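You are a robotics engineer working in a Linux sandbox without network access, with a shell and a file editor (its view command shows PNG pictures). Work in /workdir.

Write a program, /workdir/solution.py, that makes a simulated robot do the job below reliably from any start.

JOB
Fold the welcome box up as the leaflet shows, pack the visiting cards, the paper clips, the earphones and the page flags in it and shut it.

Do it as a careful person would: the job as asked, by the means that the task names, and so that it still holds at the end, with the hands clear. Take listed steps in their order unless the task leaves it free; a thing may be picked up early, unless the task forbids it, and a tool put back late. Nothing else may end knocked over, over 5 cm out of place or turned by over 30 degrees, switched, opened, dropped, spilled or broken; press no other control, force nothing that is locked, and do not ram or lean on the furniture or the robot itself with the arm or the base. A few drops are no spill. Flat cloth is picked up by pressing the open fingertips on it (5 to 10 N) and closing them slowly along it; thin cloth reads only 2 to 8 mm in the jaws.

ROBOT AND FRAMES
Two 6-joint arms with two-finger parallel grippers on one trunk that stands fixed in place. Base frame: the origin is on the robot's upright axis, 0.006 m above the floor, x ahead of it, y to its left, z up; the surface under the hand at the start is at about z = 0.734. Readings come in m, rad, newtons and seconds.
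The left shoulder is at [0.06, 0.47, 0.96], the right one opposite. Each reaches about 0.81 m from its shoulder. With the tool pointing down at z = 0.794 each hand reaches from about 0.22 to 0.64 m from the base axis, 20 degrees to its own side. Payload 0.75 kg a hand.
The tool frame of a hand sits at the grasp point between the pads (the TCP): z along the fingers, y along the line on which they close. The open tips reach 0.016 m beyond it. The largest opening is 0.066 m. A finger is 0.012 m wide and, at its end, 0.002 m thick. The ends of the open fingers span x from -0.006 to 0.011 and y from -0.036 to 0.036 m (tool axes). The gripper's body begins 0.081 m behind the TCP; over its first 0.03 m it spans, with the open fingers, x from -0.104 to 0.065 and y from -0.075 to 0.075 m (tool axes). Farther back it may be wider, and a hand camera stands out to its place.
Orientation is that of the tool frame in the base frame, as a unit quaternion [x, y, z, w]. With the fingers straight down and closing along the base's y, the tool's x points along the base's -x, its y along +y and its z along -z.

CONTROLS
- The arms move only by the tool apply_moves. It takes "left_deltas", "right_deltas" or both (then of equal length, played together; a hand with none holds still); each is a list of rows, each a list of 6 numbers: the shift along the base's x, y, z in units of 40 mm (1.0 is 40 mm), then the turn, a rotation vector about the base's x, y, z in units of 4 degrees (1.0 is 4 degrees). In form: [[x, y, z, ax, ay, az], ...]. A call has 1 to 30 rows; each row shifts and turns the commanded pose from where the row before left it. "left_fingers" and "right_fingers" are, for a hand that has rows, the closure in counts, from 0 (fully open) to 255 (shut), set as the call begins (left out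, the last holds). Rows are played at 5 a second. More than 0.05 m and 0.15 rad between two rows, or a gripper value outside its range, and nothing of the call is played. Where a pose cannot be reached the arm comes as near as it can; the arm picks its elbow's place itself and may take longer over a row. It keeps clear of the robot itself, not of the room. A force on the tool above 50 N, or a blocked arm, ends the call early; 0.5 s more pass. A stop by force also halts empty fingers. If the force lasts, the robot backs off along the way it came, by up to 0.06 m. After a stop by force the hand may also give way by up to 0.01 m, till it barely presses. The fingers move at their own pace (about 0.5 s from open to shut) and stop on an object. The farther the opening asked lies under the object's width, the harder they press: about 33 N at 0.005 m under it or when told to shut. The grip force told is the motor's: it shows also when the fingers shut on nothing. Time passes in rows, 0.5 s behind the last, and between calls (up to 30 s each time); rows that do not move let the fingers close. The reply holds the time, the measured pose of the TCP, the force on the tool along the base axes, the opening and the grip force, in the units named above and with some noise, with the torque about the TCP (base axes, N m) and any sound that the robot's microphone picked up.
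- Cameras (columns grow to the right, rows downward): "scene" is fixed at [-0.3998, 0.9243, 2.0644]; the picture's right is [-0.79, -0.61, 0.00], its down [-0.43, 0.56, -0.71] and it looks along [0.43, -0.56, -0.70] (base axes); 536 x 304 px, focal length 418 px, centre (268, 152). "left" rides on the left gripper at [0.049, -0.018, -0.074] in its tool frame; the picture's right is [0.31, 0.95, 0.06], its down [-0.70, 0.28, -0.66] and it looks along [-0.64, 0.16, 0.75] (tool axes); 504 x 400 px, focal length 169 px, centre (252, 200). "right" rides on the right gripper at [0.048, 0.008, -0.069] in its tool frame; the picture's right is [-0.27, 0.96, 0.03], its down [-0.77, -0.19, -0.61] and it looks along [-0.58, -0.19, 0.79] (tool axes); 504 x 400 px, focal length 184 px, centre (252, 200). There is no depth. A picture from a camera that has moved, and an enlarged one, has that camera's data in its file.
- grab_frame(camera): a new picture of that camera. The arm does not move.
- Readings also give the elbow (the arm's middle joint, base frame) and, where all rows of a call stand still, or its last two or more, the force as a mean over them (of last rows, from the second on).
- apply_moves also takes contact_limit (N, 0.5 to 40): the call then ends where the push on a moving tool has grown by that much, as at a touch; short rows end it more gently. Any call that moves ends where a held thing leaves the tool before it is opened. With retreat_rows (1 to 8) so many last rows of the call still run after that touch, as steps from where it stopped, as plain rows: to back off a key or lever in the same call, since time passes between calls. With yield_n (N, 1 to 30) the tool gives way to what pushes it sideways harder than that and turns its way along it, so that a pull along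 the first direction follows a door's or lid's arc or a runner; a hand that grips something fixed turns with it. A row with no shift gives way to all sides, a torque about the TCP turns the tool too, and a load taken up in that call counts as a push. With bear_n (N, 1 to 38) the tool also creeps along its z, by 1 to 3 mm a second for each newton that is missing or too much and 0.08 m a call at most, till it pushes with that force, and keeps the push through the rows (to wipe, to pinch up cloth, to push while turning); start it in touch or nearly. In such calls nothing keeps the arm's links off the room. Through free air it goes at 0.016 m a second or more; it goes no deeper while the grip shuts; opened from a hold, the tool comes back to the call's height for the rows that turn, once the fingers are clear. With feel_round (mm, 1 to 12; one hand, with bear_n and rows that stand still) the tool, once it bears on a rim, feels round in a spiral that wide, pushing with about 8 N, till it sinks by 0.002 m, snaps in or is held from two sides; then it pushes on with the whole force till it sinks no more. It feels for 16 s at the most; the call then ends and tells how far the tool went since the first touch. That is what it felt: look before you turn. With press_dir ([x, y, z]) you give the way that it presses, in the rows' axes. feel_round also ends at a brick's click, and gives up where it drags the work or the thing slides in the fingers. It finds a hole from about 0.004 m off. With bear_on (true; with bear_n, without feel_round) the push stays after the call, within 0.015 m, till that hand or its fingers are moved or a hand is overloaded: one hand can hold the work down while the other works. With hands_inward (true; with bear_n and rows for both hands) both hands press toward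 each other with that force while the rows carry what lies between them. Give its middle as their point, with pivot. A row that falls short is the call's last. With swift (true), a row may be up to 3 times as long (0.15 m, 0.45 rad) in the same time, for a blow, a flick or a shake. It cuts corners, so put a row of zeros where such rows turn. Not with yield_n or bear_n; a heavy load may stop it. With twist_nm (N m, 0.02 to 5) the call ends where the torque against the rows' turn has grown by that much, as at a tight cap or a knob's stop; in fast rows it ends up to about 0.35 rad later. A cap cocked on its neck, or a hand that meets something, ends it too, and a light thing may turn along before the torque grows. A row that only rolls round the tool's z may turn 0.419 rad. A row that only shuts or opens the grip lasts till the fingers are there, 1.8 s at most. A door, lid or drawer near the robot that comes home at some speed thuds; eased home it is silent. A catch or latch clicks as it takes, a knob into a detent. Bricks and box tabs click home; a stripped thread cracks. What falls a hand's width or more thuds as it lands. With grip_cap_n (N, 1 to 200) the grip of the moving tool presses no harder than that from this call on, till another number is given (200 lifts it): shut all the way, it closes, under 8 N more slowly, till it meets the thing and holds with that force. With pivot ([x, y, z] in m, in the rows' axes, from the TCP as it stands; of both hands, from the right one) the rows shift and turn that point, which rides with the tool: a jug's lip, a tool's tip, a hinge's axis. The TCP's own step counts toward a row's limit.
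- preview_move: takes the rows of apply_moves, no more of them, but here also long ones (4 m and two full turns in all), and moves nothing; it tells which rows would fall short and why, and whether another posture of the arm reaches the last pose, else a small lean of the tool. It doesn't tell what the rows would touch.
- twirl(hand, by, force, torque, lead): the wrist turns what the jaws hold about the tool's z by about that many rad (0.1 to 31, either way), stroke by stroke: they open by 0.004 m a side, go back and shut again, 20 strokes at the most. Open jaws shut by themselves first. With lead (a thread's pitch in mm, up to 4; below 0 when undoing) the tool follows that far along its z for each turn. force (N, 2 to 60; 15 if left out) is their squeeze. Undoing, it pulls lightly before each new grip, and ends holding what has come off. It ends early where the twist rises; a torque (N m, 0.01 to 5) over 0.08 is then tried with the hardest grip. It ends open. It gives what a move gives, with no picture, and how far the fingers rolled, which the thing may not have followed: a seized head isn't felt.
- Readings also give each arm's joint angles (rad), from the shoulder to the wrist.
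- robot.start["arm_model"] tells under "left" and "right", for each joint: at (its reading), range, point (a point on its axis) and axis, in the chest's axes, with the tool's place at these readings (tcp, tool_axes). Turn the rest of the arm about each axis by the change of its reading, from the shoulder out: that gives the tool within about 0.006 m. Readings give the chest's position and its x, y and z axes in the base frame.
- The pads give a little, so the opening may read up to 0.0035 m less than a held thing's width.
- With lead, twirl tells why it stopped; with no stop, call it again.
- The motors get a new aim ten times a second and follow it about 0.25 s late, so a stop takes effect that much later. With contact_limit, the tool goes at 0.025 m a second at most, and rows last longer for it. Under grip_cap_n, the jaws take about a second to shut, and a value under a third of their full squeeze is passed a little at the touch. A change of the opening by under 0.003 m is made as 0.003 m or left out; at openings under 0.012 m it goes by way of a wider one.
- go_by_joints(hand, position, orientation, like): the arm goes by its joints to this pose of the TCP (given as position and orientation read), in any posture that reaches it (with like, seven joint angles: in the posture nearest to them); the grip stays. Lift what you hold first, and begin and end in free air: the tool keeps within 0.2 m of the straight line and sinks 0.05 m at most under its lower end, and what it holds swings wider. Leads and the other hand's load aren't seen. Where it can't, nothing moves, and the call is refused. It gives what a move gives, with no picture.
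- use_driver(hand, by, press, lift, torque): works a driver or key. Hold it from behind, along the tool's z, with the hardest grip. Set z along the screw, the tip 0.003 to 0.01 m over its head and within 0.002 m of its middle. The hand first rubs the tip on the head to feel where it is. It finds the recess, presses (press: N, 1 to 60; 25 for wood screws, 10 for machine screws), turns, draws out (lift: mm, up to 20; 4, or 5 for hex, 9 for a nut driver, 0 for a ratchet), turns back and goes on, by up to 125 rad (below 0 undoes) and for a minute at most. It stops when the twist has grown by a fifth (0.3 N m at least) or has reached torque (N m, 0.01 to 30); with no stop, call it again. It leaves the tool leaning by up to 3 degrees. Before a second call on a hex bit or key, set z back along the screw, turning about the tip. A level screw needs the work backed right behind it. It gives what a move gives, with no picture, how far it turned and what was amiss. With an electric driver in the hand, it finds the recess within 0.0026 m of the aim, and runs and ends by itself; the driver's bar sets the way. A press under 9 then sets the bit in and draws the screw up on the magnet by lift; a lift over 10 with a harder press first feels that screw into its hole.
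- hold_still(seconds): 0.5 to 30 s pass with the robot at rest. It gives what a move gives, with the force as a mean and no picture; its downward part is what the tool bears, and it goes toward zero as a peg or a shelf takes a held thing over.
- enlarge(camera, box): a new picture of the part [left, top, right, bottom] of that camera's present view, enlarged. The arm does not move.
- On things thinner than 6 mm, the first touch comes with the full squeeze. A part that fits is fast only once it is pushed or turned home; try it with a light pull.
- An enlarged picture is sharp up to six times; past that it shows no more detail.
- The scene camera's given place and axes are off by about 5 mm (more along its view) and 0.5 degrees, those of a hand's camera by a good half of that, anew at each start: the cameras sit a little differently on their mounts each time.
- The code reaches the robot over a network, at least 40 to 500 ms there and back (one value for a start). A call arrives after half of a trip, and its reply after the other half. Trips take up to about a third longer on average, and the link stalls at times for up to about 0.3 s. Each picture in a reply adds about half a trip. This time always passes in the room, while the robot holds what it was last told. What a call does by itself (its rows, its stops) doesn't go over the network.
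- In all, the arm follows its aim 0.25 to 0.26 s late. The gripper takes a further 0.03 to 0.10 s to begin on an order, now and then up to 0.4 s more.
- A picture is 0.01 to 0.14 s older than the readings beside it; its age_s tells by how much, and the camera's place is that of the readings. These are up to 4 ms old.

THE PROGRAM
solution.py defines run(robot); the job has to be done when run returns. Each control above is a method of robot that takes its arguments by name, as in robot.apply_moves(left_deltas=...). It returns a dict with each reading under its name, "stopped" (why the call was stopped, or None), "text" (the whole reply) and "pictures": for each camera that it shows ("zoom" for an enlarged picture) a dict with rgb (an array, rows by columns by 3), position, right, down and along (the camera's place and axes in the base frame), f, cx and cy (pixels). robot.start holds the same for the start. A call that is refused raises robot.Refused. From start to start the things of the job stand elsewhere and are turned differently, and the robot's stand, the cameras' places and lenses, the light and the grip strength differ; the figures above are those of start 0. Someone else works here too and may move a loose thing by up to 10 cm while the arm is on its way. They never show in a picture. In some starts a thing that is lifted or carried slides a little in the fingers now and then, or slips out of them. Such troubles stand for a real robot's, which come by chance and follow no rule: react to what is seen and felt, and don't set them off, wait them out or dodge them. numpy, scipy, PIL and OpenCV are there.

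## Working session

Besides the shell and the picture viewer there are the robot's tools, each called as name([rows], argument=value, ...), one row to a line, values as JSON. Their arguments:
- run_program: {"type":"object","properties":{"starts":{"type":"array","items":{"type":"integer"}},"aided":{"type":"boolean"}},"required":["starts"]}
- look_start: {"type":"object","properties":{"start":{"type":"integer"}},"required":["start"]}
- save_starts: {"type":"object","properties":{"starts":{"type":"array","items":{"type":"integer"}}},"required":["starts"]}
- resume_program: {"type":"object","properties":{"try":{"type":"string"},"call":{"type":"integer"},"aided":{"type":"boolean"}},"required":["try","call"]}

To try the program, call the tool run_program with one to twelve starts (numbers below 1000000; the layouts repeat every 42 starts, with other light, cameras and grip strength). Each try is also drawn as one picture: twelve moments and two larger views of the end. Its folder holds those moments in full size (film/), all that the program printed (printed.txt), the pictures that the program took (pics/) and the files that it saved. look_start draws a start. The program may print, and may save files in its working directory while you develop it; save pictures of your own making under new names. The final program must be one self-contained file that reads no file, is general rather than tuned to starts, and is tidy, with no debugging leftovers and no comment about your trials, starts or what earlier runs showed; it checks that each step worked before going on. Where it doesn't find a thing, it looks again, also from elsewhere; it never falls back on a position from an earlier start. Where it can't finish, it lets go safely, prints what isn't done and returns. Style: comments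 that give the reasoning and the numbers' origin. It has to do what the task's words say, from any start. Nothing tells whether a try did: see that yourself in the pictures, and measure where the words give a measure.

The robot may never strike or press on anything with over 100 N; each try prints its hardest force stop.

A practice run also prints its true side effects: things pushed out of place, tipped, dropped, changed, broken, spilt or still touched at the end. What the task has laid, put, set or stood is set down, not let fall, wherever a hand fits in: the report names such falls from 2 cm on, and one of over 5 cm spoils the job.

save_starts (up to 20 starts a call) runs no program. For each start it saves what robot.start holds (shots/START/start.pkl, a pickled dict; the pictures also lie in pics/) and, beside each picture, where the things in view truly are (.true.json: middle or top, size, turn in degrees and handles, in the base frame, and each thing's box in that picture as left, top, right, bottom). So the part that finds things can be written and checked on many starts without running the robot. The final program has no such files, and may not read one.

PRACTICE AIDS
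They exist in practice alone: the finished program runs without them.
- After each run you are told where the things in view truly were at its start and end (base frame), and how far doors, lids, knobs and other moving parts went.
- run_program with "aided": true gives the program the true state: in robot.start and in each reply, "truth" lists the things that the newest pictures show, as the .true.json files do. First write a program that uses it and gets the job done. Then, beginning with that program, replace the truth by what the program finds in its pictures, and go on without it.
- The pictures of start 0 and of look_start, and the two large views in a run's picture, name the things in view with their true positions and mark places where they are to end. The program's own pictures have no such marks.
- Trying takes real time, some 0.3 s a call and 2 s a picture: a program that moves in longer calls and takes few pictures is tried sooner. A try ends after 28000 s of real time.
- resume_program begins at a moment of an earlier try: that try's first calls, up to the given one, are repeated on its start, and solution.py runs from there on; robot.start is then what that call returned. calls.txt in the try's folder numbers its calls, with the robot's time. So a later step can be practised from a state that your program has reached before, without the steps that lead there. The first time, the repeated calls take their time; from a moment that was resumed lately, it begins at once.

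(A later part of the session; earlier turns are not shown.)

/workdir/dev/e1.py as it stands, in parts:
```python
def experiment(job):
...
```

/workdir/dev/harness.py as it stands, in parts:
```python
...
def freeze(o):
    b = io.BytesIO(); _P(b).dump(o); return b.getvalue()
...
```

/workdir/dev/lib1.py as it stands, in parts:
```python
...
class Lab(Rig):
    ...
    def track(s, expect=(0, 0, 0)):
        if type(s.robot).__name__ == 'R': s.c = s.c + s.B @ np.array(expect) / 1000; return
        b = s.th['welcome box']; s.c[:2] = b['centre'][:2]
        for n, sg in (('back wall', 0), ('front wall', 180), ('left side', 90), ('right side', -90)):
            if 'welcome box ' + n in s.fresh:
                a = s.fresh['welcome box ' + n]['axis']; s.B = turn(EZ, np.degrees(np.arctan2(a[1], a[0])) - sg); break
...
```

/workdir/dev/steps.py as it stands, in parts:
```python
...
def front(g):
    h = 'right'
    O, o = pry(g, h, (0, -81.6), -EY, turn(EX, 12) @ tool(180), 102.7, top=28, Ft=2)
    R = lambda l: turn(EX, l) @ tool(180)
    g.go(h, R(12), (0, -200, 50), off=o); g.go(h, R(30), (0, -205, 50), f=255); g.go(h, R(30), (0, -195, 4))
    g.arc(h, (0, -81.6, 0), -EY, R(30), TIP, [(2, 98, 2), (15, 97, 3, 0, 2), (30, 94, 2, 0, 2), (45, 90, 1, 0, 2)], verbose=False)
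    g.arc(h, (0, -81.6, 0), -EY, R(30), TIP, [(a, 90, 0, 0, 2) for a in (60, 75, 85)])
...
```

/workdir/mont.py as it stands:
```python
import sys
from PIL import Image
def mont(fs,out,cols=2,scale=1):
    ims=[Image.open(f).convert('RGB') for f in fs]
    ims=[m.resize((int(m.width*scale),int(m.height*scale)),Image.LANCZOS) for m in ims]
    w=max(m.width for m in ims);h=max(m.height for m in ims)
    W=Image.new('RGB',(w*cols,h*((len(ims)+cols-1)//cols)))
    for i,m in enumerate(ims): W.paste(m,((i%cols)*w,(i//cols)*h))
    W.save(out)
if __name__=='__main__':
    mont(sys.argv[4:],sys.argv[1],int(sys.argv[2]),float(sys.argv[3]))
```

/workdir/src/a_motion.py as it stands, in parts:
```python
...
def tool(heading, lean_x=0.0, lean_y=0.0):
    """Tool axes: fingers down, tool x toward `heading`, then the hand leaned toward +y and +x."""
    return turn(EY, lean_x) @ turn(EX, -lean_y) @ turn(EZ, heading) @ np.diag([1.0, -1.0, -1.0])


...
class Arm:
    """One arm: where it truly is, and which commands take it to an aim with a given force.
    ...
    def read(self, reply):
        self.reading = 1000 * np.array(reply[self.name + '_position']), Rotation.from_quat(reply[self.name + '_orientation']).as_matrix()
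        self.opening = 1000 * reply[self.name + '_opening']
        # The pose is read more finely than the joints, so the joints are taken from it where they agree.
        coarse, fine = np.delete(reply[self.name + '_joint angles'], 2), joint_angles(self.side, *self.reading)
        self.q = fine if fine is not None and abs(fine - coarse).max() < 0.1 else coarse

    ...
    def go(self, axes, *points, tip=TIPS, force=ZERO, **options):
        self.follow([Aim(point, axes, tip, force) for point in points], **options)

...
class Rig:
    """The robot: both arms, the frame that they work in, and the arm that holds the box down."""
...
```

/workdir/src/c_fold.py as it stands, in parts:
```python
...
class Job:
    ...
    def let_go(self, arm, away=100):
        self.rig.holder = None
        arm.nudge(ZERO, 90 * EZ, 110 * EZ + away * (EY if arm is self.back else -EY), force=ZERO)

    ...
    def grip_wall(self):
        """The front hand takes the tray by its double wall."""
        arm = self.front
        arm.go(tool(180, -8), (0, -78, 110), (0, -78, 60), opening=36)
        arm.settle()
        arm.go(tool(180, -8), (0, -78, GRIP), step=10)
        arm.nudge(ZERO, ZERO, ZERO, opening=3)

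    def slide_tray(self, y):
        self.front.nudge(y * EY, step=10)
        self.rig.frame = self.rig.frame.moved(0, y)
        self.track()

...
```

```bash
cd /workdir && cat src/a_motion.py
```

```text
from collections import namedtuple

import cv2
import numpy as np
from scipy import ndimage, optimize
from scipy.spatial.transform import Rotation

# ======================================================================== geometry
# Lengths are in mm, angles in degrees and forces in N; only joint angles are in rad.

EX, EY, EZ = np.eye(3)
ZERO = np.zeros(3)
norm = np.linalg.norm


class Trouble(Exception):
    """A step has not worked."""


def unit(vector):
    return np.asarray(vector, float) / norm(vector)


def sin(degrees):
    return np.sin(np.radians(degrees))


def cos(degrees):
    return np.cos(np.radians(degrees))


def spin(vector):
    """The matrix of a rotation vector (rad)."""
    return cv2.Rodrigues(np.asarray(vector, float))[0]


def spin_of(matrix):
    return Rotation.from_matrix(matrix).as_rotvec()


def turn(axis, degrees):
    return spin(unit(axis) * np.radians(degrees))


def tool(heading, lean_x=0.0, lean_y=0.0):
    """Tool axes: fingers down, tool x toward `heading`, then the hand leaned toward +y and +x."""
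    return turn(EY, lean_x) @ turn(EX, -lean_y) @ turn(EZ, heading) @ np.diag([1.0, -1.0, -1.0])


class Frame:
    """A level frame. With `hand` = -1 it is a mirror image, so one set of moves serves both ways round."""

    def __init__(self, origin=ZERO, yaw=0.0, hand=1):
        self.origin, self.yaw, self.hand = np.array(origin, float), yaw, hand
        self.mirror = np.diag([1.0, hand, 1.0])
        self.axes = turn(EZ, yaw) @ self.mirror

    def to_base(self, points):
        return self.origin + np.asarray(points, float) @ self.axes.T

    def from_base(self, points):
        return (points - self.origin) @ self.axes

    def moved(self, x, y, yaw=0.0):
        return Frame(self.to_base([x, y, 0.0]), self.yaw + self.hand * yaw, self.hand)


# ======================================================================== the arms

# Link lengths and joint ranges as in robot.start["arm_model"]; the two arms are mirror images.
SHOULDER = np.array([60.0, -470.0, 960.0])
UPPER_ARM, FOREARM, HAND = np.array([60.0, 0.0, 300.0]), 300.0, 199.7
# Each joint acts as a spring (N m / rad) with dry friction. SAG is how far the arm's weight pulls a
# joint from its command (rad / N m), FRICTION how far the command must lead before the joint moves
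# (rad, plus a part that grows with the load). All are the slopes of reading against command.
STIFFNESS = np.array([80.0, 265.0, 227.0, 78.0, 37.0, 10.4])
SAG = np.array([0.0, 2.25, 2.7, 24.0, 10.0, 0.0]) / 1000
FRICTION = np.array([5.2, 3.0, 4.0, 2.1, 1.8, 4.9]) / 1000
LOAD_FRICTION = np.array([0.0, 1.2, 1.2, 0.0, 0.0, 0.0]) / 1000
WIDE = 66.0                   # the largest opening
TIPS = (2.0, 0.0, 16.0)       # the middle between the fingertips, in tool axes


class Posture:
    """Forward kinematics of one arm (side +1 is the left), with the torques of its own weight."""

    def __init__(self, side, q):
        waist = spin(EZ * q[0])
        upper = waist @ spin(EY * q[1])
        fore = upper @ spin(EY * (q[2] - np.pi / 2))
        rolled = fore @ spin(EX * q[3])
        bent = rolled @ spin(EY * q[4])
        elbow = SHOULDER + upper @ UPPER_ARM
        wrist = elbow + FOREARM * fore[:, 0]
        tcp = wrist + HAND * bent[:, 0]
        mirror = np.diag([1.0, -side, 1.0])
        self.tcp = mirror @ tcp
        self.axes = mirror @ bent @ spin(EX * q[5]) @ spin(EY * np.pi / 2) @ mirror
        self.joint_axes = -side * np.array([EZ, waist[:, 1], waist[:, 1], fore[:, 0], rolled[:, 1], bent[:, 0]]) @ mirror
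        self.joint_points = np.array([SHOULDER, SHOULDER, elbow, wrist, wrist, wrist]) @ mirror
        # Upper arm, forearm and hand as point masses (kg); each loads the joints before it.
        masses = (((SHOULDER + elbow) / 2, 0.8, 2), (elbow + 0.45 * (wrist - elbow), 1.1, 3), (wrist + 0.42 * (tcp - wrist), 0.8, 6))
        self.weight = sum(-9.81 * kg * self.levers(mirror @ at)[:, 2] * (np.arange(6) < joints) for at, kg, joints in masses)

    def levers(self, point):
        """How `point` moves for a turn of each joint (m / rad), and so each joint's torque per N there."""
        return np.cross(self.joint_axes, point - self.joint_points) / 1000


def joint_angles(side, tcp, axes):
    """Inverse kinematics with the elbow up and the wrist bent down; None if out of reach."""
    mirror = np.diag([1.0, -side, 1.0])
    axes = mirror @ axes @ mirror
    wrist = mirror @ tcp - HAND * axes[:, 2] - SHOULDER
    a, b, d = norm(UPPER_ARM), FOREARM, norm(wrist)
    if not abs(a - b) < d < a + b:
        return None
    waist, rise = np.arctan2(wrist[1], wrist[0]), np.arcsin(wrist[2] / d)
    shoulder = np.arctan2(UPPER_ARM[2], UPPER_ARM[0]) - rise - np.arccos((a * a + d * d - b * b) / (2 * a * d))
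    slope = rise - np.arccos((b * b + d * d - a * a) / (2 * b * d))
    m = (spin(EZ * waist) @ spin(-EY * slope)).T @ axes @ spin(-EY * np.pi / 2)
    return np.array([waist, shoulder, np.pi / 2 - slope - shoulder,
                     np.arctan2(m[1, 0], -m[2, 0]), np.arccos(min(m[0, 0], 1.0)), np.arctan2(m[0, 1], m[0, 2])])


# A place on a path, in the box's frame: the tool point `tip` is to be at `point` and to press with `force`.
Aim = namedtuple('Aim', 'point axes tip force', defaults=(TIPS, ZERO))


class Arm:
    """One arm: where it truly is, and which commands take it to an aim with a given force.

    The joints are too soft to be told a pose and believed. Every command is therefore the wanted
    joint angles plus the stretch that weight, friction and the wanted force will take from them.
    """

    def __init__(self, rig, name, side):
        self.rig, self.name, self.side = rig, name, side
        # Errors of the readings, found by calibrate(): joint zeros (rad), the joints' unread give
        # under load (rad / N m), the shoulder's place (mm), and the camera's seat (mm, rad).
        self.zero, self.give, self.shift, self.seat = np.zeros(6), np.zeros(6), np.zeros(3), np.zeros(6)
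        self.read(rig.robot.start)
        self.sent = self.resting_command()[0], tool(180)     # it starts with a command to point straight down
        self.tip, self.way = np.array(TIPS), np.zeros(6)
        self.aim_here()

    def read(self, reply):
        self.reading = 1000 * np.array(reply[self.name + '_position']), Rotation.from_quat(reply[self.name + '_orientation']).as_matrix()
        self.opening = 1000 * reply[self.name + '_opening']
        # The pose is read more finely than the joints, so the joints are taken from it where they agree.
        coarse, fine = np.delete(reply[self.name + '_joint angles'], 2), joint_angles(self.side, *self.reading)
        self.q = fine if fine is not None and abs(fine - coarse).max() < 0.1 else coarse

    def true_pose(self, q=None):
        q = self.q if q is None else q
        posture = Posture(self.side, q + self.zero + self.give * Posture(self.side, q).weight)
        return posture.tcp + self.shift, posture.axes

    def resting_command(self):
        """The command under which the arm stays where it is, as at the start and after a stop."""
        posture = Posture(self.side, self.q - SAG * Posture(self.side, self.q).weight)
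        return posture.tcp, posture.axes

    def aim_here(self):
        (self.tcp, self.axes), self.force, self.q_aim = self.true_pose(), ZERO, self.q

    def where(self, tip=None):
        """The true place of a tool point (the last one aimed with, if left out) in the box's frame."""
        tcp, axes = self.true_pose()
        return self.rig.frame.from_base(tcp + axes @ (self.tip if tip is None else tip))

    def aim(self):
        frame = self.rig.frame
        return Aim(frame.from_base(self.tcp + self.axes @ self.tip), frame.axes.T @ self.axes @ frame.mirror, self.tip, self.force @ frame.axes)

    def command(self, way=1.0):
        """The pose to send so that the arm comes to its aim; `way` scales the lead against friction."""
        posture = Posture(self.side, self.q_aim)
        friction = (FRICTION + LOAD_FRICTION * abs(posture.weight)) * self.way * way
        push = posture.levers(posture.tcp + posture.axes @ self.tip) @ self.force / STIFFNESS
        stretched = Posture(self.side, self.q_aim - SAG * posture.weight + friction + push)
        return stretched.tcp, stretched.axes

    def follow(self, aims, step=30.0, opening=None):
        self.rig.follow({self: aims}, step, {} if opening is None else {self: opening})

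    def leg(self, aim, step):
        """The straight way to an aim: how many rows it needs, and a function that aims at a part of it."""
        frame, self.tip = self.rig.frame, np.array(aim.tip, float)
        point, axes, force = self.tcp + self.axes @ self.tip, self.axes, self.force
        shift, change = frame.to_base(aim.point) - point, frame.axes @ aim.force - force
        swing = spin_of(frame.axes @ aim.axes @ frame.mirror @ axes.T)
        # 0.1 rad and 3 N a row leave room under the robot's limits for the added stretch.
        rows = int(np.ceil(max(norm(shift) / step, norm(swing) / 0.1, norm(change) / 3.0, 1)))
        return rows, lambda part: self.set_aim(point + part * shift, spin(part * swing) @ axes, force + part * change)

    def set_aim(self, point, axes, force):
        tcp = point - axes @ self.tip
        q = joint_angles(self.side, tcp - self.shift, axes)
        if q is None:
            raise Trouble('the %s arm cannot reach that far' % self.name)
        q = q - self.zero - self.give * Posture(self.side, q).weight
        # The lead against friction changes sides once a joint has gone back by an encoder step (1.5 mrad).
        self.way = np.clip(self.way + (q - self.q_aim) / 0.0008, -1, 1)
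        self.tcp, self.axes, self.force, self.q_aim = tcp, axes, force, q

    def go(self, axes, *points, tip=TIPS, force=ZERO, **options):
        self.follow([Aim(point, axes, tip, force) for point in points], **options)

    def nudge(self, *shifts, force=None, **options):
        """Goes through shifts that count from the present aim."""
        aim = self.aim()
        force = aim.force if force is None else force
        self.follow([aim._replace(point=aim.point + shift, force=force) for shift in shifts], **options)

    def settle(self):
        """In free air: shakes the friction out of the joints and trims away the error that is left.

        The robot's own commanded pose cannot be read, and it creeps by a mm or so in every long move.
        """
        for _ in range(4):
            self.way = np.where(self.way < 0, -1.0, 1.0)
            self.rig.play({self: [self.command(way) for way in (-0.9, -0.9, 1.0, 1.0)]})
            wanted = Posture(self.side, self.q_aim)
            miss, twist = self.reading[0] - wanted.tcp, spin_of(self.reading[1] @ wanted.axes.T)
            # About 1 mm of a miss is the grain of encoders and motors, so small misses are trimmed by half only.
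            gain = 0.5 if norm(miss) < 4 else 0.9
            self.sent = self.sent[0] + gain * miss, spin(0.5 * twist) @ self.sent[1]
            if norm(miss) < 2:
                break

    def touch(self, direction=-EZ, reach=8.0):
        """From about 6 mm before a surface, goes on until the tip stays behind its aim; tells whether it did."""
        direction = unit(direction)
        self.nudge(9 * direction, step=2.0)
        for _ in range(int(reach / 2)):
            if (self.aim().point - self.where()) @ direction > 2.0:
                return True
            self.nudge(2 * direction, step=1.0)
        return False

    def press(self, force):
        """Presses with this force from where the tip is."""
        self.nudge(self.where() - self.aim().point, force=np.array(force, float))

    def give_way(self, directions, limit=12.0):
        """Lets the aim follow the tip along these directions, so that the force there is the one asked."""
        free, gone = np.array([unit(d) for d in directions]), ZERO
        for _ in range(7):
            lag = free.T @ free @ (self.where() - self.aim().point)
            gone = gone + lag
            if norm(lag) < 0.7 or norm(gone) > limit:
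                break
            self.nudge(lag)
        return norm(gone) <= limit

    def insist(self, directions, most, within=1.5):
        """Raises the force along these directions, to `most` at most, until the tip is at its aim."""
        free = np.array([unit(d) for d in directions])
        for _ in range(6):
            aim = self.aim()
            miss = free @ (aim.point - self.where())
            if norm(miss) < within:
                return True
            levers = Posture(self.side, self.q_aim).levers(self.tcp + self.axes @ self.tip) @ self.rig.frame.axes
            more = free @ np.linalg.inv(levers.T @ (levers / STIFFNESS[:, None])) @ free.T @ miss / 1000
            # Less than 1 N more is lost in friction; more than 3 N at once may overshoot.
            old = free @ aim.force
            new = old + more * np.clip(norm(more), 1.0, 3.0) / norm(more)
            if norm(new) > most:
                if norm(old) > most - 0.1:
                    break
                new *= most / norm(new)
            self.nudge(ZERO, force=aim.force + free.T @ (new - old))
        return False


class Rig:
    """The robot: both arms, the frame that they work in, and the arm that holds the box down."""

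    def __init__(self, robot):
        self.robot, self.frame, self.holder, self.sounds = robot, Frame(), None, []
        self.arms = Arm(self, 'left', 1), Arm(self, 'right', -1)

    def take(self, reply):
        for arm in self.arms:
            arm.read(reply)
        for line in reply['text'].splitlines():
            if line.startswith('heard:'):
                self.sounds += line[6:].replace(',', ' ').split()

    def wait(self, seconds):
        self.take(self.robot.hold_still(seconds=seconds))

    def follow(self, paths, step=30.0, openings=None):
        """Takes some arms through equally many aims each, together, `step` mm a row at most."""
        rows = {arm: [] for arm in [*paths, self.holder] if arm}
        for aims in zip(*paths.values()):
            legs = [arm.leg(aim, step) for arm, aim in zip(paths, aims)]
            count = max(length for length, _ in legs)
            for part in np.arange(1, count + 1) / count:
                for _, aim_at in legs:
                    aim_at(part)
                if self.holder and self.holder not in paths:
                    # The holding arm is as soft as the pushing one: it has to push back, or the box wanders.
                    self.holder.force = np.append(-0.8 * next(iter(paths)).force[:2], self.holder.force[2])
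                for arm in rows:
                    rows[arm].append(arm.command())
        self.play(rows, openings)

    def play(self, rows, openings=None):
        """Sends a list of commanded poses for each of some arms, 30 rows a call."""
        fingers = {arm.name + '_fingers': int(round(255 * (1 - np.clip(width / WIDE, 0, 1)))) for arm, width in (openings or {}).items()}
        poses, restarts = list(zip(*rows.values())), 0
        while poses:
            steps, reached = [], []
            while len(reached) < len(poses) and len(steps) < 30:
                goal = poses[len(reached)]
                moves = [(tcp - arm.sent[0], spin_of(axes @ arm.sent[1].T)) for arm, (tcp, axes) in zip(rows, goal)]
                # A row may be 50 mm and 0.15 rad long; a longer way is gone in parts.
                parts = np.ceil(max(max(norm(shift) / 48, norm(swing) / 0.145, 1) for shift, swing in moves))
                steps.append([np.append(shift / 40, np.degrees(swing) / 4) / parts for shift, swing in moves])
                for arm, (shift, swing) in zip(rows, moves):
                    arm.sent = arm.sent[0] + shift / parts, spin(swing / parts) @ arm.sent[1]
                if parts == 1:
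                    reached.append(len(steps))
            deltas = {arm.name + '_deltas': [step[i].tolist() for step in steps] for i, arm in enumerate(rows)}
            reply = self.robot.apply_moves(**deltas, **fingers)
            self.take(reply)
            done, stop = len(reached), reply['stopped']
            if stop:
                for arm in rows:
                    arm.sent = arm.resting_command()
                restarts += 1
                if 'left the tool' not in stop or restarts > 4:
                    for arm in rows:
                        arm.aim_here()
                    raise Trouble(stop)
                # Card that springs from between the fingers also counts as a lost load: just go on.
                row = int(stop.split('row ')[1].split()[0])
                done = sum(end < row for end in reached)
            poses = poses[done:]
```

```bash
cd /workdir && cat src/c_fold.py && cat dev/harness.py && cat dev/e1.py && cat mk.sh l.sh v.sh p.sh
```

```text
# ======================================================================== folding
# The box's frame: origin on the table under the middle of the base, +y toward the lid, +x away from the robot.

# A flat panel: a point under its hinge, the way from there to its free edge, and how far that is.
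Panel = namedtuple('Panel', 'hinge out length')


def low_corner(axes, across=0.0):
    """The corner of a fingertip (12 mm wide) that is nearest the table."""
    return TIPS[0] + (6.0 if axes[2, 0] < 0 else -6.0), across, TIPS[2]


def sweep(arm, panel, axes, tip, stations, step=5.0):
    """Takes the tip round a hinge; a station is (angle, radius, force toward the hinge, force onward)."""
    aims = []
    for angle, radius, inward, onward in stations:
        spoke, ahead = cos(angle) * panel.out + sin(angle) * EZ, cos(angle) * EZ - sin(angle) * panel.out
        aims.append(Aim(panel.hinge + radius * spoke, axes, tip, onward * ahead - inward * spoke))
    arm.follow(aims, step)
    return ahead


GRIP = 15


class Job:
    def __init__(self, rig):
        self.rig = rig
        self.back, self.front = rig.arms

    def hold(self, arm, y, newtons, lean, opening=WIDE, flipped=False):
        """Holds the card down at (0, y), with the hand leaning toward its own side, out of the other's way."""
        side = 1 if arm is self.back else -1
        axes = tool(90 * (-side if flipped else side), 0, lean * side)
        arm.go(axes, (0, y, 100), (0, y, 9), tip=low_corner(axes), opening=opening)
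        arm.settle()
        if not arm.touch():
            raise Trouble('no card under the holding hand')
        arm.press(-newtons * EZ)
        arm.give_way([EZ])
        self.rig.holder = arm
        self.track()

    def let_go(self, arm, away=100):
        self.rig.holder = None
        arm.nudge(ZERO, 90 * EZ, 110 * EZ + away * (EY if arm is self.back else -EY), force=ZERO)

    def pry(self, arm, panel, axes, top=32, lift=4):
        """Bends a flat panel up a little, so that a fingertip fits under its edge.

        No tip slides under 3 mm card. But a pad pressed on the card's edge takes it along by friction,
        and a crease bent by 30 degrees keeps about 10.
        """
        tip = low_corner(axes, WIDE / 2 * np.sign(axes[:, 1] @ panel.out))
        # The tip has to land close by: it sticks on the table, and over a long slide it jumps the edge.
        for gap in (3.0, 5.0, 1.5, 3.0, 7.0):
            spot = panel.hinge + (panel.length + gap) * panel.out
            arm.go(axes, spot + 70 * EZ, spot + 6 * EZ, tip=tip, opening=WIDE)
            arm.settle()
            arm.touch()
            arm.press(-4 * EZ)
            arm.nudge(-2 * panel.out, force=-4 * EZ - 8 * panel.out)
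            arm.give_way([panel.out])
            arm.nudge(ZERO, force=-1.5 * EZ - 8 * panel.out)
            arm.give_way([panel.out])
            felt = panel._replace(hinge=arm.where() - panel.length * panel.out)
            if abs((felt.hinge - panel.hinge) @ panel.out) < 6:
                ahead = sweep(arm, felt, axes, tip, [(10, panel.length, 8, lift), (top, panel.length, 8, lift + 1)], 4)
                # A tip that has slipped off has nothing left to push on and flies toward the hinge.
                there = (arm.aim().point - arm.where()) @ ahead < 2.5 or arm.insist([ahead], 12, within=2.5)
                if there and abs(norm(arm.where() - felt.hinge) - panel.length) < 6:
                    sweep(arm, felt, axes, tip, [(top - 5, panel.length + 8, 0, 0), (4, panel.length + 8, 0, 0)])
                    return felt, tip
            arm.press(ZERO)
            arm.nudge(10 * EZ, 40 * EZ + 10 * panel.out)
            self.track()
        raise Trouble('a panel would not come off the table')

    def fold(self, arm, panel, axes, over):
        """Folds a flat panel to `over` degrees and holds it there; the crease keeps about 0.62 of that."""
        felt, tip = self.pry(arm, panel, axes)
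        arm.settle()
        edge, radius = panel.length, panel.length - 10
        under = [(4, edge - 5, 3, 0), (15, edge - 5, 5, 3), (30, edge - 7, 4, 4), (45, radius, 1, 4)]
        sweep(arm, felt, axes, tip, under, 4)
        ahead = sweep(arm, felt, axes, tip, [(angle, radius, 0, 3) for angle in [*np.arange(60, over - 5, 15), over]])
        arm.insist([ahead], 10)
        self.rig.wait(15)       # the crease goes on setting for about that long
        sweep(arm, felt, axes, tip, [(over - 20, radius + 4, 0, 0), (110, edge, 0, 0), (80, edge + 8, 0, 0)], 10)
        arm.go(axes, felt.hinge + 15 * panel.out + 90 * EZ, tip=tip)
        self.track()

    def grip_wall(self):
        """The front hand takes the tray by its double wall."""
        arm = self.front
        arm.go(tool(180, -8), (0, -78, 110), (0, -78, 60), opening=36)
        arm.settle()
        arm.go(tool(180, -8), (0, -78, GRIP), step=10)
        arm.nudge(ZERO, ZERO, ZERO, opening=3)

    def slide_tray(self, y):
        self.front.nudge(y * EY, step=10)
        self.rig.frame = self.rig.frame.moved(0, y)
        self.track()

    def release_wall(self):
        self.rig.holder = None
        self.front.nudge(ZERO, ZERO, force=ZERO, opening=36)
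        self.front.nudge(90 * EZ)

    def raise_lid(self):
        """The front hand rocks the gripped tray forward, so that a finger of the other gets under the back wall."""
        arm, edge = self.back, np.array([0.0, -83.0, 0.0])

        def rocked(tilt):
            return Aim(edge + turn(EX, tilt) @ [0, 5, GRIP], turn(EX, tilt) @ tool(180, -8))

        def behind(tilt, angle, radius, lean, push=0):
            hinge, spoke = edge + turn(EX, tilt) @ [0, 164.5, 1.5], turn(EX, angle)
            return Aim(hinge + spoke @ [0, radius, -3], tool(90, 0, lean), force=push * spoke @ EZ)

        arm.go(tool(90, 0, 72), (0, 350, 150), (0, 340, 85), opening=0)
        arm.settle()
        self.front.follow([rocked(tilt) for tilt in (10, 20, 28)], 5)
        arm.go(tool(90, 0, 72), (0, 225, 90), (0, 215, 150), (0, 185, 190), (0, 135, 205), step=12)
        arm.go(tool(90, 0, 72), (0, 150, 170), (0, 140, 80), (0, 98, 72), step=12)
        stations = ((27, 32, 70, 1), (20, 50, 66, 3), (12, 66, 62, 4), (5, 78, 58, 5), (0, 90, 55, 7))
        self.rig.follow({self.front: [rocked(s[0]) for s in stations],
                         arm: [behind(tilt, angle, 38, lean, push) for tilt, angle, lean, push in stations]}, 4)
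        self.front.nudge(ZERO, force=-5 * EZ)
        self.rig.holder = self.front
        self.track()
        arm.follow([behind(0, 90, 38, 55, 8)])
        arm.insist([-EY], 14)
        self.rig.wait(15)
        arm.follow([behind(0, 60, 42, 55), behind(0, 30, 80, 55), behind(0, 25, 260, 55)], 15)

    def lay_lid(self):
        arm, wall = self.back, Panel(np.array([0.0, 81.5, 1.5]), EY, 49.1)
        arm.go(tool(90, 0, 30), (0, 300, 180))
        arm.go(tool(90), (0, 260, 270), (0, 85, 270), (0, 85, 195))
        sweep(arm, wall, tool(90), TIPS, [(angle, 190, 0, 0) for angle in range(75, 0, -10)] + [(1, 190, 0, -3)], 15)
        self.rig.wait(15)
        arm.go(tool(90), (0, 270, 150))

    def fold_lid_panels(self):
        self.front.go(tool(180, 0, -20), (0, 60, 150))
        self.hold(self.front, 156, 28, 35, flipped=True)
        for side, lean in ((1, 24), (-1, 12)):
            self.back.go(tool(180), (0, 380, 150))
            self.fold(self.back, Panel(np.array([82.0 * side, 248, 0]), side * EX, 41.3), tool(270, 10 * side, lean), 158)
        self.back.go(tool(180), (0, 380, 150))
        self.fold(self.back, Panel(np.array([0, 283.5, 0]), EY, 42), tool(180, 0, 14), 160)
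        self.back.go(tool(180), (0, 380, 150))

    def shut(self, *angles):
        arm = self.back
        for angle in angles:
            lower = np.array([0, 83.0, 38.0])
            span = np.array([0, 81.5, 50.6]) + turn(EX, angle) @ [0, 1.5, 48] - lower
            arm.go(tool(180, 0, np.degrees(np.arctan2(span[2], -span[1]))), lower, tip=(2, norm(span) / 2, 16), force=-9 * EY, step=4, opening=norm(span))
            arm.insist([EY, EZ], 14, within=2)

# ---- dev harness
import pickle, sys
np.set_printoptions(precision=1, suppress=True, linewidth=200)
CAL = {16: dict(left=[-5.9, 4.0, -7.5, 23.8, -9.2, 23.7, -0.0, -6.0, -5.2, -2.9, -2.5, 0.1, -2.8, 2.0, -1.2, -0.1, 0.0, -2.8, -5.9], right=[-13.4, 1.5, -7.8, 46.3, -12.1, -42.3, 4.7, -0.4, -3.6, -0.8, -3.7, -0.1, -3.4, -4.0, -3.7, 0.0, -0.0, -4.9, -2.4], box=([0.3665, -0.0171, 0.7478], -2.35)),
 12: dict(left=[13.5, 0.9, -0.4, -47.7, 16.0, -32.5, 1.2, -2.1, 1.1, -3.9, -4.3, 0.6, 2.4, -2.4, -2.8, 0.1, -0.2, -3.3, -6.0], right=[5.3, 1.7, 1.4, -21.4, 4.4, 67.2, 1.1, 3.0, -2.5, -2.4, -2.5, 0.3, 1.4, 1.1, 0.2, 0.0, -0.3, -4.5, -4.0], box=([0.4034, -0.0115, 0.7418], -13.2))}
SHORT = {'left side': 'LS', 'right side': 'RS', 'left front ear': 'LF', 'right front ear': 'RF', 'left back ear': 'LB', 'right back ear': 'RB', 'front wall': 'FW', 'wall top': 'WT', 'inner wall': 'IW', 'back wall': 'BW', 'lid': 'LID', 'left lid wing': 'LW', 'right lid wing': 'RW', 'lid flap': 'FL'}
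def _box(x0, x1, y0, y1, z0, z1, st=8):
    g = np.stack(np.meshgrid(*[np.linspace(a, b, int(abs(b - a) / st) + 2) for a, b in ((x0, x1), (y0, y1), (z0, z1))], indexing='ij'), -1)
    m = np.ones(g.shape[:3], bool); m[1:-1, 1:-1, 1:-1] = False
    return g[m]
_BODY = np.vstack([_box(-18, 20, -75, 75, -98, -72), _box(38, 72, -30, 30, -105, -65), _box(-112, -36, -23, 23, -135, -95), _box(-36, 22, -35, 35, -200, -100)])
def _cloud(arm, o):
    P = Posture(arm.side, joint_angles(arm.side, arm.tcp, arm.axes)); T, R, pt = P.tcp, P.axes, P.joint_points; f = []
    for s in range(0, 89, 4):
        for y in (o + .1 * s, o + min(.47 * s, 17 + .3 * (s - 36), 25.5)):
            for x in np.linspace(max(-2 - .36 * s, -26), min(8 + .3 * s, 28), 4): f += [(x, y, 16 - s), (x, -y, 16 - s)]
    a = (pt[3] + (pt[2] - pt[3]) * np.linspace(0, 1, 20)[:, None])[:, None] + np.vstack([np.eye(3), -np.eye(3)]) * 30
    return T + np.array(f) @ R.T, np.vstack([T + _BODY @ R.T, a.reshape(-1, 3)])
import io
class _P(pickle.Pickler):
    def persistent_id(p, o): return 'spy' if type(o) is Spy else o.__name__ if isinstance(o, type) and globals().get(o.__name__) is o else None
def freeze(o):
    b = io.BytesIO(); _P(b).dump(o); return b.getvalue()
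class Spy:
    """wraps the robot: counts calls, logs, saves state"""
    def __init__(s, robot):
        s.robot = robot; s.start = robot.start; s.Refused = robot.Refused; s.n = 0; s.job = None; s.states = {}; s.th = {}; s.old = []; s.oldbox = ''
        s.dry = type(robot).__name__ == 'Dry'; s.f = open('/dev/null' if s.dry else 'log.txt', 'w'); s.note(robot.start); s.r = robot.start; s.op = {}; s.pics = []
    def note(s, r):
        t = r.get('truth') or []
        if isinstance(t, dict): t = t['things']
        s.fresh = {x['name']: x for x in t}; s.th.update(s.fresh)
    def ang(s): return {b: s.th['welcome box ' + a]['now'] for a, b in SHORT.items() if 'welcome box ' + a in s.th}
    def frame(s):
        f = s.job.rig.frame; yaw = f.yaw
        if s.dry or 'welcome box' not in s.th: return f
        c = np.array(s.th['welcome box']['centre']) * 1000
        for n, sg, off in (('back wall', 0, (0, 81.5)), ('front wall', 180, (0, -81.6)), ('left side', 90, (-86.5, 0)), ('right side', -90, (86.5, 0))):
            if 'welcome box ' + n in s.fresh:
                t = s.fresh['welcome box ' + n]; a = t['axis']; yaw = np.degrees(np.arctan2(a[1], a[0])) - sg
                if 'welcome box' not in s.fresh: c = np.array(t['pivot']) * 1000 - turn(EZ, yaw) @ [*off, 0]
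                yaw = (yaw + 90) % 180 - 90; break
        return Frame([c[0], c[1], f.origin[2]], yaw, f.hand)
    def changes(s):
        now = ['%s%.0f' % kv for kv in s.ang().items() if abs(kv[1]) > .5]; o = ' '.join(a for a in now if a not in s.old); s.old = now
        if 'welcome box' in s.th:
            f = s.frame(); g = s.job.rig.frame; v = ' box%.0f,%.0f,%.0f' % (*g.from_base(f.origin)[:2], (f.yaw - g.yaw) * g.hand) + (' tilt%d' % s.th['welcome box']['tilt'] if s.th['welcome box']['tilt'] else '')
            v = v.replace('-0', '0')
            if v != s.oldbox: o += v
            s.oldbox = v
        return o
    def __getattr__(s, name):
        def call(**k):
            if s.job is not None and not s.dry: s.states[s.n] = freeze(s.job)
            r = getattr(s.robot, name)(**k); s.n += 1; s.note(r); s.k = k
            if name in ('grab_frame', 'enlarge'):
                s.f.write('%d %s %s %s\n' % (s.n, s.caller(), name, k['camera'])); s.pics.append((s.n, s.ang(), dict(s.th)))
            else: s.r = r
            return r
        return call
    def caller(s):
        f = sys._getframe(2); o = []
        while f and len(o) < 2:
            if type(f.f_locals.get('self')).__name__ not in ('Arm', 'Rig') and f.f_code.co_name not in ('_take', 'call', 'sweep', '<lambda>'): o.append(f.f_code.co_name)
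            elif f.f_code.co_name in ('settle', 'touch', 'press', 'insist', 'give_way'): o.append(f.f_code.co_name)
            if f.f_code.co_name == 'run': break
            f = f.f_back
        return '.'.join(o[::-1])
    def close(s):
        s.states[s.n] = freeze(s.job); s.f.close()
        if not s.dry: pickle.dump((s.states, s.pics), open('state.pkl', 'wb'))
_take0, _set0, _follow0 = Rig.take, Arm.set_aim, Rig.follow
def _take(self, reply):
    s = self.robot
    if s.dry:
        for a in self.arms:
            P = Posture(a.side, a.q_aim); reply.update({a.name + '_position': P.tcp / 1000, a.name + '_orientation': Rotation.from_matrix(P.axes).as_quat(), a.name + '_joint angles': np.insert(a.q_aim, 2, 0), a.name + '_opening': s.op.get(a.name, 66) / 1000})
    n = len(self.sounds); _take0(self, reply)
    arms = [a for a in self.arms if a.name + '_deltas' in s.k]; arms = [a for a in arms if a is not self.holder] or arms; o = ''
    for a in arms: o += ' %s %.0f,%.0f,%.1f e%.0f,%.0f,%.0f' % (a.name[0].upper(), *a.where(), *(a.where() - a.aim().point)) + (' f%.0f,%.0f,%.0f' % tuple(a.aim().force) if a.force.any() else '') + ' F%.0f,%.0f,%.0f' % tuple(-np.array(reply[a.name + '_wrist_force']) @ self.frame.axes) + (' w%.1f' % a.opening if a.name + '_fingers' in s.k else '')
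    s.f.write('%d %s%s %s %s%s\n' % (s.n, s.caller(), o.replace('-0,', '0,'), s.changes(), ' '.join(self.sounds[n:]), ' STOP ' + reply['stopped'][:70] if reply['stopped'] else '')); s.f.flush()
def _set(self, point, axes, force):
    _set0(self, point, axes, force); s = self.rig.robot; q = self.q_aim
    if (q[2] < .35 or q[2] > 3.05 or q[4] < .25 or q[4] > 2.15 or abs(q[3]) > 3 or abs(q[5]) > 3 or q[1] > 1.18) and s.__dict__.get('w1') != s.n: s.w1 = s.n; print('UNREACH', s.n, s.caller(), self.name, self.aim().point.round(), q.round(2).tolist())
    if s.dry:
        from scipy.spatial import cKDTree
        C = [_cloud(a, s.op.get(a.name, 66) / 2) for a in self.rig.arms]
        d = cKDTree(np.vstack(C[0])).query(np.vstack(C[1]))[0].min(); z = min(c[1][:, 2].min() for c in C) - self.rig.frame.origin[2]
        pf = min(np.maximum(c[1][:, 0] - 185, c[1][:, 2] - 830).min() for c in C)
        if min(d, z, pf) < 10 and s.__dict__.get('w2') != s.n: s.w2 = s.n; print('WARN', s.n, s.caller(), 'hands %d table %d platform %d' % (d, z, pf), [a.aim().point.round() for a in self.rig.arms])
def _follow(self, paths, step=30.0, openings=None):
    for a, w in (openings or {}).items(): self.robot.op[a.name] = w
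    _follow0(self, paths, step, openings)
Rig.take, Arm.set_aim, Rig.follow = _take, _set, _follow
def say(job, tag):
    s = job.rig.robot; print(s.n, tag, 't%.0f' % s.r['clock'], ' '.join('%s%.0f' % kv for kv in s.ang().items() if abs(kv[1]) > .5))
def shot(job, size=350, at=(0, 0, 30)):
    s = job.rig.robot
    if 'sc' not in s.__dict__: s.sc = s.grab_frame(camera='scene')['pictures']['scene']
    p = s.sc; d = job.rig.frame.to_base(at) / 1000 - p['position']; z = d @ p['along']; u, v = p['cx'] + p['f'] * (d @ p['right']) / z, p['cy'] + p['f'] * (d @ p['down']) / z; h = size / 2000 * p['f'] / z
    s.enlarge(camera='scene', box=[int(max(0, u - h * 1.76)), int(max(0, v - h)), int(min(536, u + h * 1.76)), int(min(304, v + h))])
def given(job, n):
    c = CAL[n]; job.rig.frame = Frame(np.array(c['box'][0]) * 1000, c['box'][1]); job.rig.frame = job.rig.robot.frame()
    for a in job.rig.arms:
        x = np.array(c[a.name]); a.zero = x[:6] / 1000; a.give = np.r_[0, x[15:], 0] / 1000; a.shift = x[12:15]; a.aim_here()
def run(robot):
    s = Spy(robot)
    if s.dry: Arm.touch = lambda self, direction=-EZ, reach=8: self.nudge(6 * unit(direction)) or True
    if STATE:
        class U(pickle.Unpickler):
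            def persistent_load(u, n): return s if n == 'spy' else globals()[n]
        job = U(io.BytesIO(STATE)).load(); job.rig.robot = s
        if not s.dry:
            for a in job.rig.arms: a.read(robot.start)
    else: job = Job(Rig(s))
    s.job = job; s.n = CALL
    try: experiment(job)
    finally: s.close()
def _track(job): job.rig.frame = job.rig.robot.frame()
Job.track = _track
def experiment(job):

    job.track(); job.raise_lid(); job.release_wall(); say(job, 'raised'); job.track()
    R, L = job.front, job.back
    R.go(tool(270, 0, -40), (0, -120, 100), (0, -95, 28), tip=(-4, 0, 16), opening=66); R.settle(); R.go(tool(270, 0, -40), (0, -83.5, 28), tip=(-4, 0, 16), step=3); job.rig.holder = R
    shot(job, 350, (0, 50, 70)); job.track()
    L.go(tool(180, 0, 60), (0, 320, 120), (0, 200, 42), (0, 125, 38), tip=(2, 30, 16), opening=60); L.settle()
    job.shut(30, 42, 54, 66, 74); say(job, 'half'); shot(job, 250, (0, 0, 50)); job.shut(82, 90, 94); say(job, 'shut'); shot(job, 250, (0, 0, 50))
# usage: mk.sh start [run call]   builds solution.py from src + harness + dev/e1.py
python3 - "$@" <<'P'
import sys,pickle,glob
a=sys.argv
st=pickle.load(open(glob.glob('runs/%s_start%s/state.pkl'%(a[2],a[1]))[0],'rb'))[0][int(a[3])] if len(a)>2 else None
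open('solution.py','w').write(''.join(open(f).read() for f in sorted(glob.glob('src/*.py')))+'STATE=%r\nCALL=%d\n'%(st,int(a[3]) if st else 0)+open('dev/harness.py').read()+open('dev/e1.py').read())
P
python3 dev/dry.py $1 2>&1 | tail -n 8 | cut -c1-200
# usage: l.sh from to [run]   lines of the newest log
d=${3:+runs/$3/}; d=${d:-$(ls -d runs/*/ | tail -n 1)}; awk -v a=$1 -v b=$2 '$1>=a && $1<=b' ${d}log.txt | cut -c1-170
d=$(ls -d runs/*/ | tail -1); python3 mont.py pics/m.png ${1:-3} ${2:-0.8} $(ls ${d}pics/*.png | grep -v /000_ | grep -v _scene | tail -n +${3:-1})
# head of the newest printed.txt (the part that run_program's reply cuts off)
f=$(ls -d runs/*/ | tail -n 1)printed.txt; head -c -1950 $f | tail -n ${1:-60}
```

```bash
cd /workdir && python3 - <<'P'
s=open('dev/harness.py').read()
s=s.replace("            if s.job is not None and not s.dry: s.states[s.n] = freeze(s.job)\n","")
s=s.replace("Rig.take, Arm.set_aim, Rig.follow = _take, _set, _follow","""Rig.take, Arm.set_aim, Rig.follow = _take, _set, _follow
def _saving(f):
    def g(self, *a, **k):
        f(self, *a, **k); s = self.robot
        if not s.dry: s.states[s.n] = freeze(s.job)
    return g
Rig.play, Rig.wait = _saving(Rig.play), _saving(Rig.wait)""")
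s=s.replace("('_take', 'call', 'sweep', '<lambda>')","('_take', 'call', 'sweep', '<lambda>', 'g')")
open('dev/harness.py','w').write(s)
s=open('dev/e1.py').read()
s=s.replace("def experiment(job):\n\n","def experiment(job):\n    job.let_go(job.front, 60); job.front.go(tool(180, 0, -20), (0, 30, 150)); job.track(); job.back.go(tool(180), (0, 480, 170)); job.grip_wall(); job.slide_tray(100)\n")
open('dev/e1.py','w').write(s)
P
cat dev/dry.py; sh l.sh 255 300 035_start16; sh mk.sh 16 034 269
```

```text
import sys,pickle,importlib.util,numpy as np,io,contextlib
sys.path.insert(0,'dev')
n=int(sys.argv[1])
class Dry:
    Refused=KeyError
    def __init__(s):
        s.start=pickle.load(open(f'shots/{n}/start.pkl','rb'));s.r=dict(s.start);s.r['text']='heard: click, click';s.r['stopped']=None
    def apply_moves(s,**k): return s.r
    def hold_still(s,**k): return s.r
    def grab_frame(s,**k): return s.r
    def enlarge(s,**k): return dict(s.r,pictures={'zoom':s.r['pictures']['scene']})
b=io.StringIO(); sys.path.insert(0,'.'); import solution
try:
    with contextlib.redirect_stdout(b): solution.run(Dry())
finally: print('\n'.join(l for l in b.getvalue().split('\n') if 'UNREACH' in l or 'WARN' in l)[:1800] or 'dry ok')
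270 experiment.let_go R 5,97,109.2 e1,-1,-0 F-6,-6,3 LS89 RS89 LB72 RB71 WT84 IW95 LID6 LW97 RW96 FL100 box-1,2,-1 
271 run.experiment R -1,29,150.2 e-1,-1,0 F-7,-5,-1 FW89 
272 experiment.grip_wall R -1,-79,60.7 e-1,-1,1 F0,0,-3 w35.6  box0,0,0 
273 grip_wall.settle R -1,-80,59.8 e-1,-2,-0 F2,1,-1  
274 grip_wall.settle R 0,-78,59.7 e0,0,-0 F-1,-1,-2  
275 experiment.grip_wall R 0,-79,15.9 e0,-1,1 F0,-1,-3  
276 experiment.grip_wall R 0,-80,14.5 e0,-2,-0 F-1,-1,-7 w8.4 FW90 WT85 IW96 LID7 box1,-1,0 
277 experiment.slide_tray R 0,21,15.4 e0,-1,0 F5,7,-2  box0,100,1 
278 experiment.raise_lid R -1,-86,14.5 e-1,-1,-1 F-4,-4,4 LID-15 FL108 box-1,-9,1 tilt26 
279 experiment.raise_lid L -1,319,86.2 e-1,-1,1 F4,-1,-3 w0.0 LID-2 FL100 box0,-9,0 tilt27 
280 raise_lid.settle L 0,319,85.9 e0,-1,1 F4,-1,-2  
281 experiment.raise_lid L 15,114,89.1 e15,12,2 F4,-13,-7 BW-1 LID15 box8,-19,-1 tilt24 
282 experiment.raise_lid L 22,108,34.2 e22,23,-5 f0,-7,0 F4,-23,-2 R 21,-112,14.6 e21,-34,-0 F9,23,-9 RB72 BW12 LID40 box20,-32,1 tilt5 
283 experiment.raise_lid R 21,-112,14.6 e21,-34,-0 f0,0,-5 F2,16,-12  box19,-33,1 tilt5 
284 experiment.raise_lid L 31,129,20.5 e31,44,-19 f0,-8,0 F-2,0,-0 LB73 LID48 box15,-11,-5 tilt1  STOP stopped in row 2 (left hand): the arm was blocked; the commanded po
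dry ok
```

resume_program(try="034_start16", call=269, aided=true)

```text
start 16: the program ran to its end; ended at 700 s after 83 calls; force stops 0; side effects: none; picture: runs/037_start16/film.png
truly, at the start (base frame, m): welcome box middle [0.366, -0.017, 0.749], turned -2.0 degrees; visiting cards middle [0.567, 0.383, 0.758], turned -18.0 degrees; welcome box inside top [0.366, -0.015, 0.751], turned -2.0 degrees; paper clips middle [0.58, -0.365, 0.757], turned 79.0 degrees; earphones middle [0.421, -0.372, 0.759], turned 132.0 degrees; page flags middle [0.61, 0.256, 0.756], turned 101.0 degrees; welcome box back wall middle [0.371, 0.089, 0.749], turned to -0.0 degrees (shut 90.0, open 0.0); welcome box left back ear middle [0.26, 0.093, 0.749], turned to 0.0 degrees (shut 90.0, open 0.0); welcome box lid middle [0.375, 0.19, 0.749], turned to 0.0 degrees (shut 90.0, open 0.0); welcome box left lid wing middle [0.274, 0.197, 0.749], turned to 0.0 degrees (shut 90.0, open 0.0); welcome box left side middle [0.255, -0.013, 0.749], turned to 0.0 degrees (shut 90.0, open 0.0); welcome box right back ear middle [0.482, 0.084, 0.749], turned to 0.0 degrees (shut 90.0, open 0.0); welcome box right lid wing middle [0.476, 0.189, 0.749], turned to 0.0 degrees (shut 90.0, open 0.0); welcome box lid flap middle [0.379, 0.286, 0.749], turned to 0.0 degrees (shut 90.0, open 0.0); welcome box inner wall middle [0.36, -0.179, 0.749], turned to 0.0 degrees (shut 90.0, open 0.0); welcome box wall top middle [0.361, -0.151, 0.749], turned to -0.0 degrees (shut 90.0, open 0.0)
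truly, at the end (base frame, m): welcome box middle [0.397, 0.021, 0.749], turned 5.0 degrees; visiting cards middle [0.567, 0.383, 0.758], turned -18.0 degrees; welcome box inside top [0.397, 0.023, 0.751], turned 5.0 degrees; paper clips middle [0.58, -0.365, 0.757], turned 79.0 degrees; earphones middle [0.421, -0.372, 0.759], turned 132.0 degrees; page flags middle [0.61, 0.256, 0.756], turned 101.0 degrees; welcome box front wall middle [0.405, -0.061, 0.774], turned to 89.5 degrees (shut 90.0, open 0.0); welcome box wall top middle [0.404, -0.057, 0.799], turned to 81.3 degrees (shut 90.0, open 0.0); welcome box inner wall middle [0.404, -0.053, 0.775], turned to 97.8 degrees (shut 90.0, open 0.0); welcome box left back ear middle [0.328, 0.102, 0.774], turned to 71.8 degrees (shut 90.0, open 0.0); welcome box right back ear middle [0.45, 0.113, 0.774], turned to 70.9 degrees (shut 90.0, open 0.0); welcome box back wall middle [0.387, 0.127, 0.75], turned to 2.6 degrees (shut 90.0, open 0.0); welcome box left side middle [0.31, 0.013, 0.774], turned to 88.9 degrees (shut 90.0, open 0.0); welcome box right side middle [0.484, 0.029, 0.774], turned to 88.9 degrees (shut 90.0, open 0.0); welcome box lid middle [0.378, 0.225, 0.768], turned to 10.2 degrees (shut 90.0, open 0.0); welcome box left lid wing middle [0.299, 0.217, 0.787], turned to 96.8 degrees (shut 90.0, open 0.0)
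truly, parts that move: welcome box back wall turns from 90 (shut) to 0 (open) degrees: -0 at the start, -0 to 17 on the way, 2.6 at the end; welcome box left back ear turns from 90 (shut) to 0 (open) degrees: 0 at the start, 0 to 76.8 on the way, 71.8 at the end; welcome box lid turns from 90 (shut) to 0 (open) degrees: 0 at the start, 0 to 61.5 on the way, 10.2 at the end; welcome box left lid wing turns from 90 (shut) to 0 (open) degrees: 0 at the start, 0 to 96.9 on the way, 96.8 at the end; welcome box left side turns from 90 (shut) to 0 (open) degrees: 0 at the start, 0 to 88.9 on the way, 88.9 at the end; welcome box right back ear turns from 90 (shut) to 0 (open) degrees: 0 at the start, 0 to 76.8 on the way, 70.9 at the end; welcome box right lid wing turns from 90 (shut) to 0 (open) degrees: 0 at the start, 0 to 95.9 on the way, 95.9 at the end; welcome box lid flap turns from 90 (shut) to 0 (open) degrees: 0 at the start, 0 to 99.7 on the way, 99.6 at the end
292 raised t633 LS89 RS89 LB72 RB71 FW90 WT81 BW17 LID20 LW97 RW96 FL100
333 half t682 LS89 RS89 LB72 RB71 FW90 WT81 IW98 BW3 LID10 LW97 RW96 FL100
351 shut t699 LS89 RS89 LB72 RB71 FW90 WT81 IW98 BW3 LID10 LW97 RW96 FL100
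```

```bash
cd /workdir && sh l.sh 270 300 | grep -v settle; sh v.sh 3 0.8
```

```text
270 experiment.let_go R 5,97,109.2 e1,-1,-0 F-6,-6,3 LS89 RS89 LB72 RB71 WT84 LID6 LW97 RW96 FL100 box-1,2,-1 
271 run.experiment R -1,29,150.2 e-1,-1,0 F-7,-5,-1 FW89 
272 run.experiment L 1,481,169.2 e1,1,-1 F-6,3,0  box0,0,0 
273 experiment.grip_wall R -2,-80,61.0 e-2,-2,1 F0,-1,-2 w35.6  
276 experiment.grip_wall R 0,-78,16.4 e0,0,1 F-1,-1,-2  
277 experiment.grip_wall R 0,-78,15.6 e0,0,1 F1,0,-4 w8.4 FW90 WT85 
278 experiment.slide_tray R -1,22,15.9 e-1,0,1 F5,6,-1  box0,100,0 
279 experiment.raise_lid L -1,340,86.6 e-1,0,2 F4,0,-3 w0.0 LID7 box0,0,0 
281 experiment.raise_lid R 0,-86,15.6 e0,0,0 F-5,-5,4 LID10 box-1,-8,0 tilt27 
282 experiment.raise_lid L 0,136,204.9 e0,1,-0 F5,-4,-1 BW6 LID44 box0,-8,0 tilt27 
283 experiment.raise_lid L -1,98,72.0 e-1,0,-0 F4,-4,-3 BW3 LID30 
284 experiment.raise_lid L 12,101,33.3 e12,16,-6 f0,-7,0 F5,-18,1 R 16,-100,16.3 e16,-22,1 F7,20,-6 FW91 WT87 BW11 LID59 box14,-19,1 tilt11 
285 experiment.raise_lid R 16,-101,15.3 e16,-23,0 f0,0,-5 F6,18,-10 RB72 box15,-19,1 tilt11 
286 experiment.raise_lid L 17,114,27.4 e17,29,-12 f0,-8,0 F8,-35,-2 WT86 BW12 LID61 box10,-7,-3 tilt10 
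287 raise_lid.insist L 18,113,26.0 e18,29,-14 f0,-11,0 F7,-36,-3 WT85 LID62 box11,-7,-3 tilt9 
288 raise_lid.insist L 18,113,26.1 e18,29,-13 f0,-14,0 F6,-37,-1 LID61 
289 experiment.raise_lid LB77 RB77 WT84 BW17 LID57 box12,-7,-3 tilt9 
290 experiment.raise_lid L 2,319,110.5 e2,0,2 F-5,2,4 LB72 RB71 FW90 WT82 LID22 box-13,21,-1 tilt1 
291 experiment.release_wall R -16,-58,12.5 e0,0,-3 F2,2,-0 w35.6 WT81 LID20 box-13,21,-1 
292 experiment.release_wall R -16,-58,105.7 e0,1,1 F0,-1,2  
293 run.experiment R -2,-94,29.3 e-2,1,1 F4,2,-3 w65.6  box0,0,0 
296 run.experiment R 0,-84,28.5 e0,-1,1 F6,4,-2  
297 experiment.shot grab_frame scene
298 experiment.shot enlarge scene
299 run.experiment L -2,124,38.1 e-2,-1,0 F4,-3,-3 w60.0 IW98 BW3 LID8 box3,-3,0 
```

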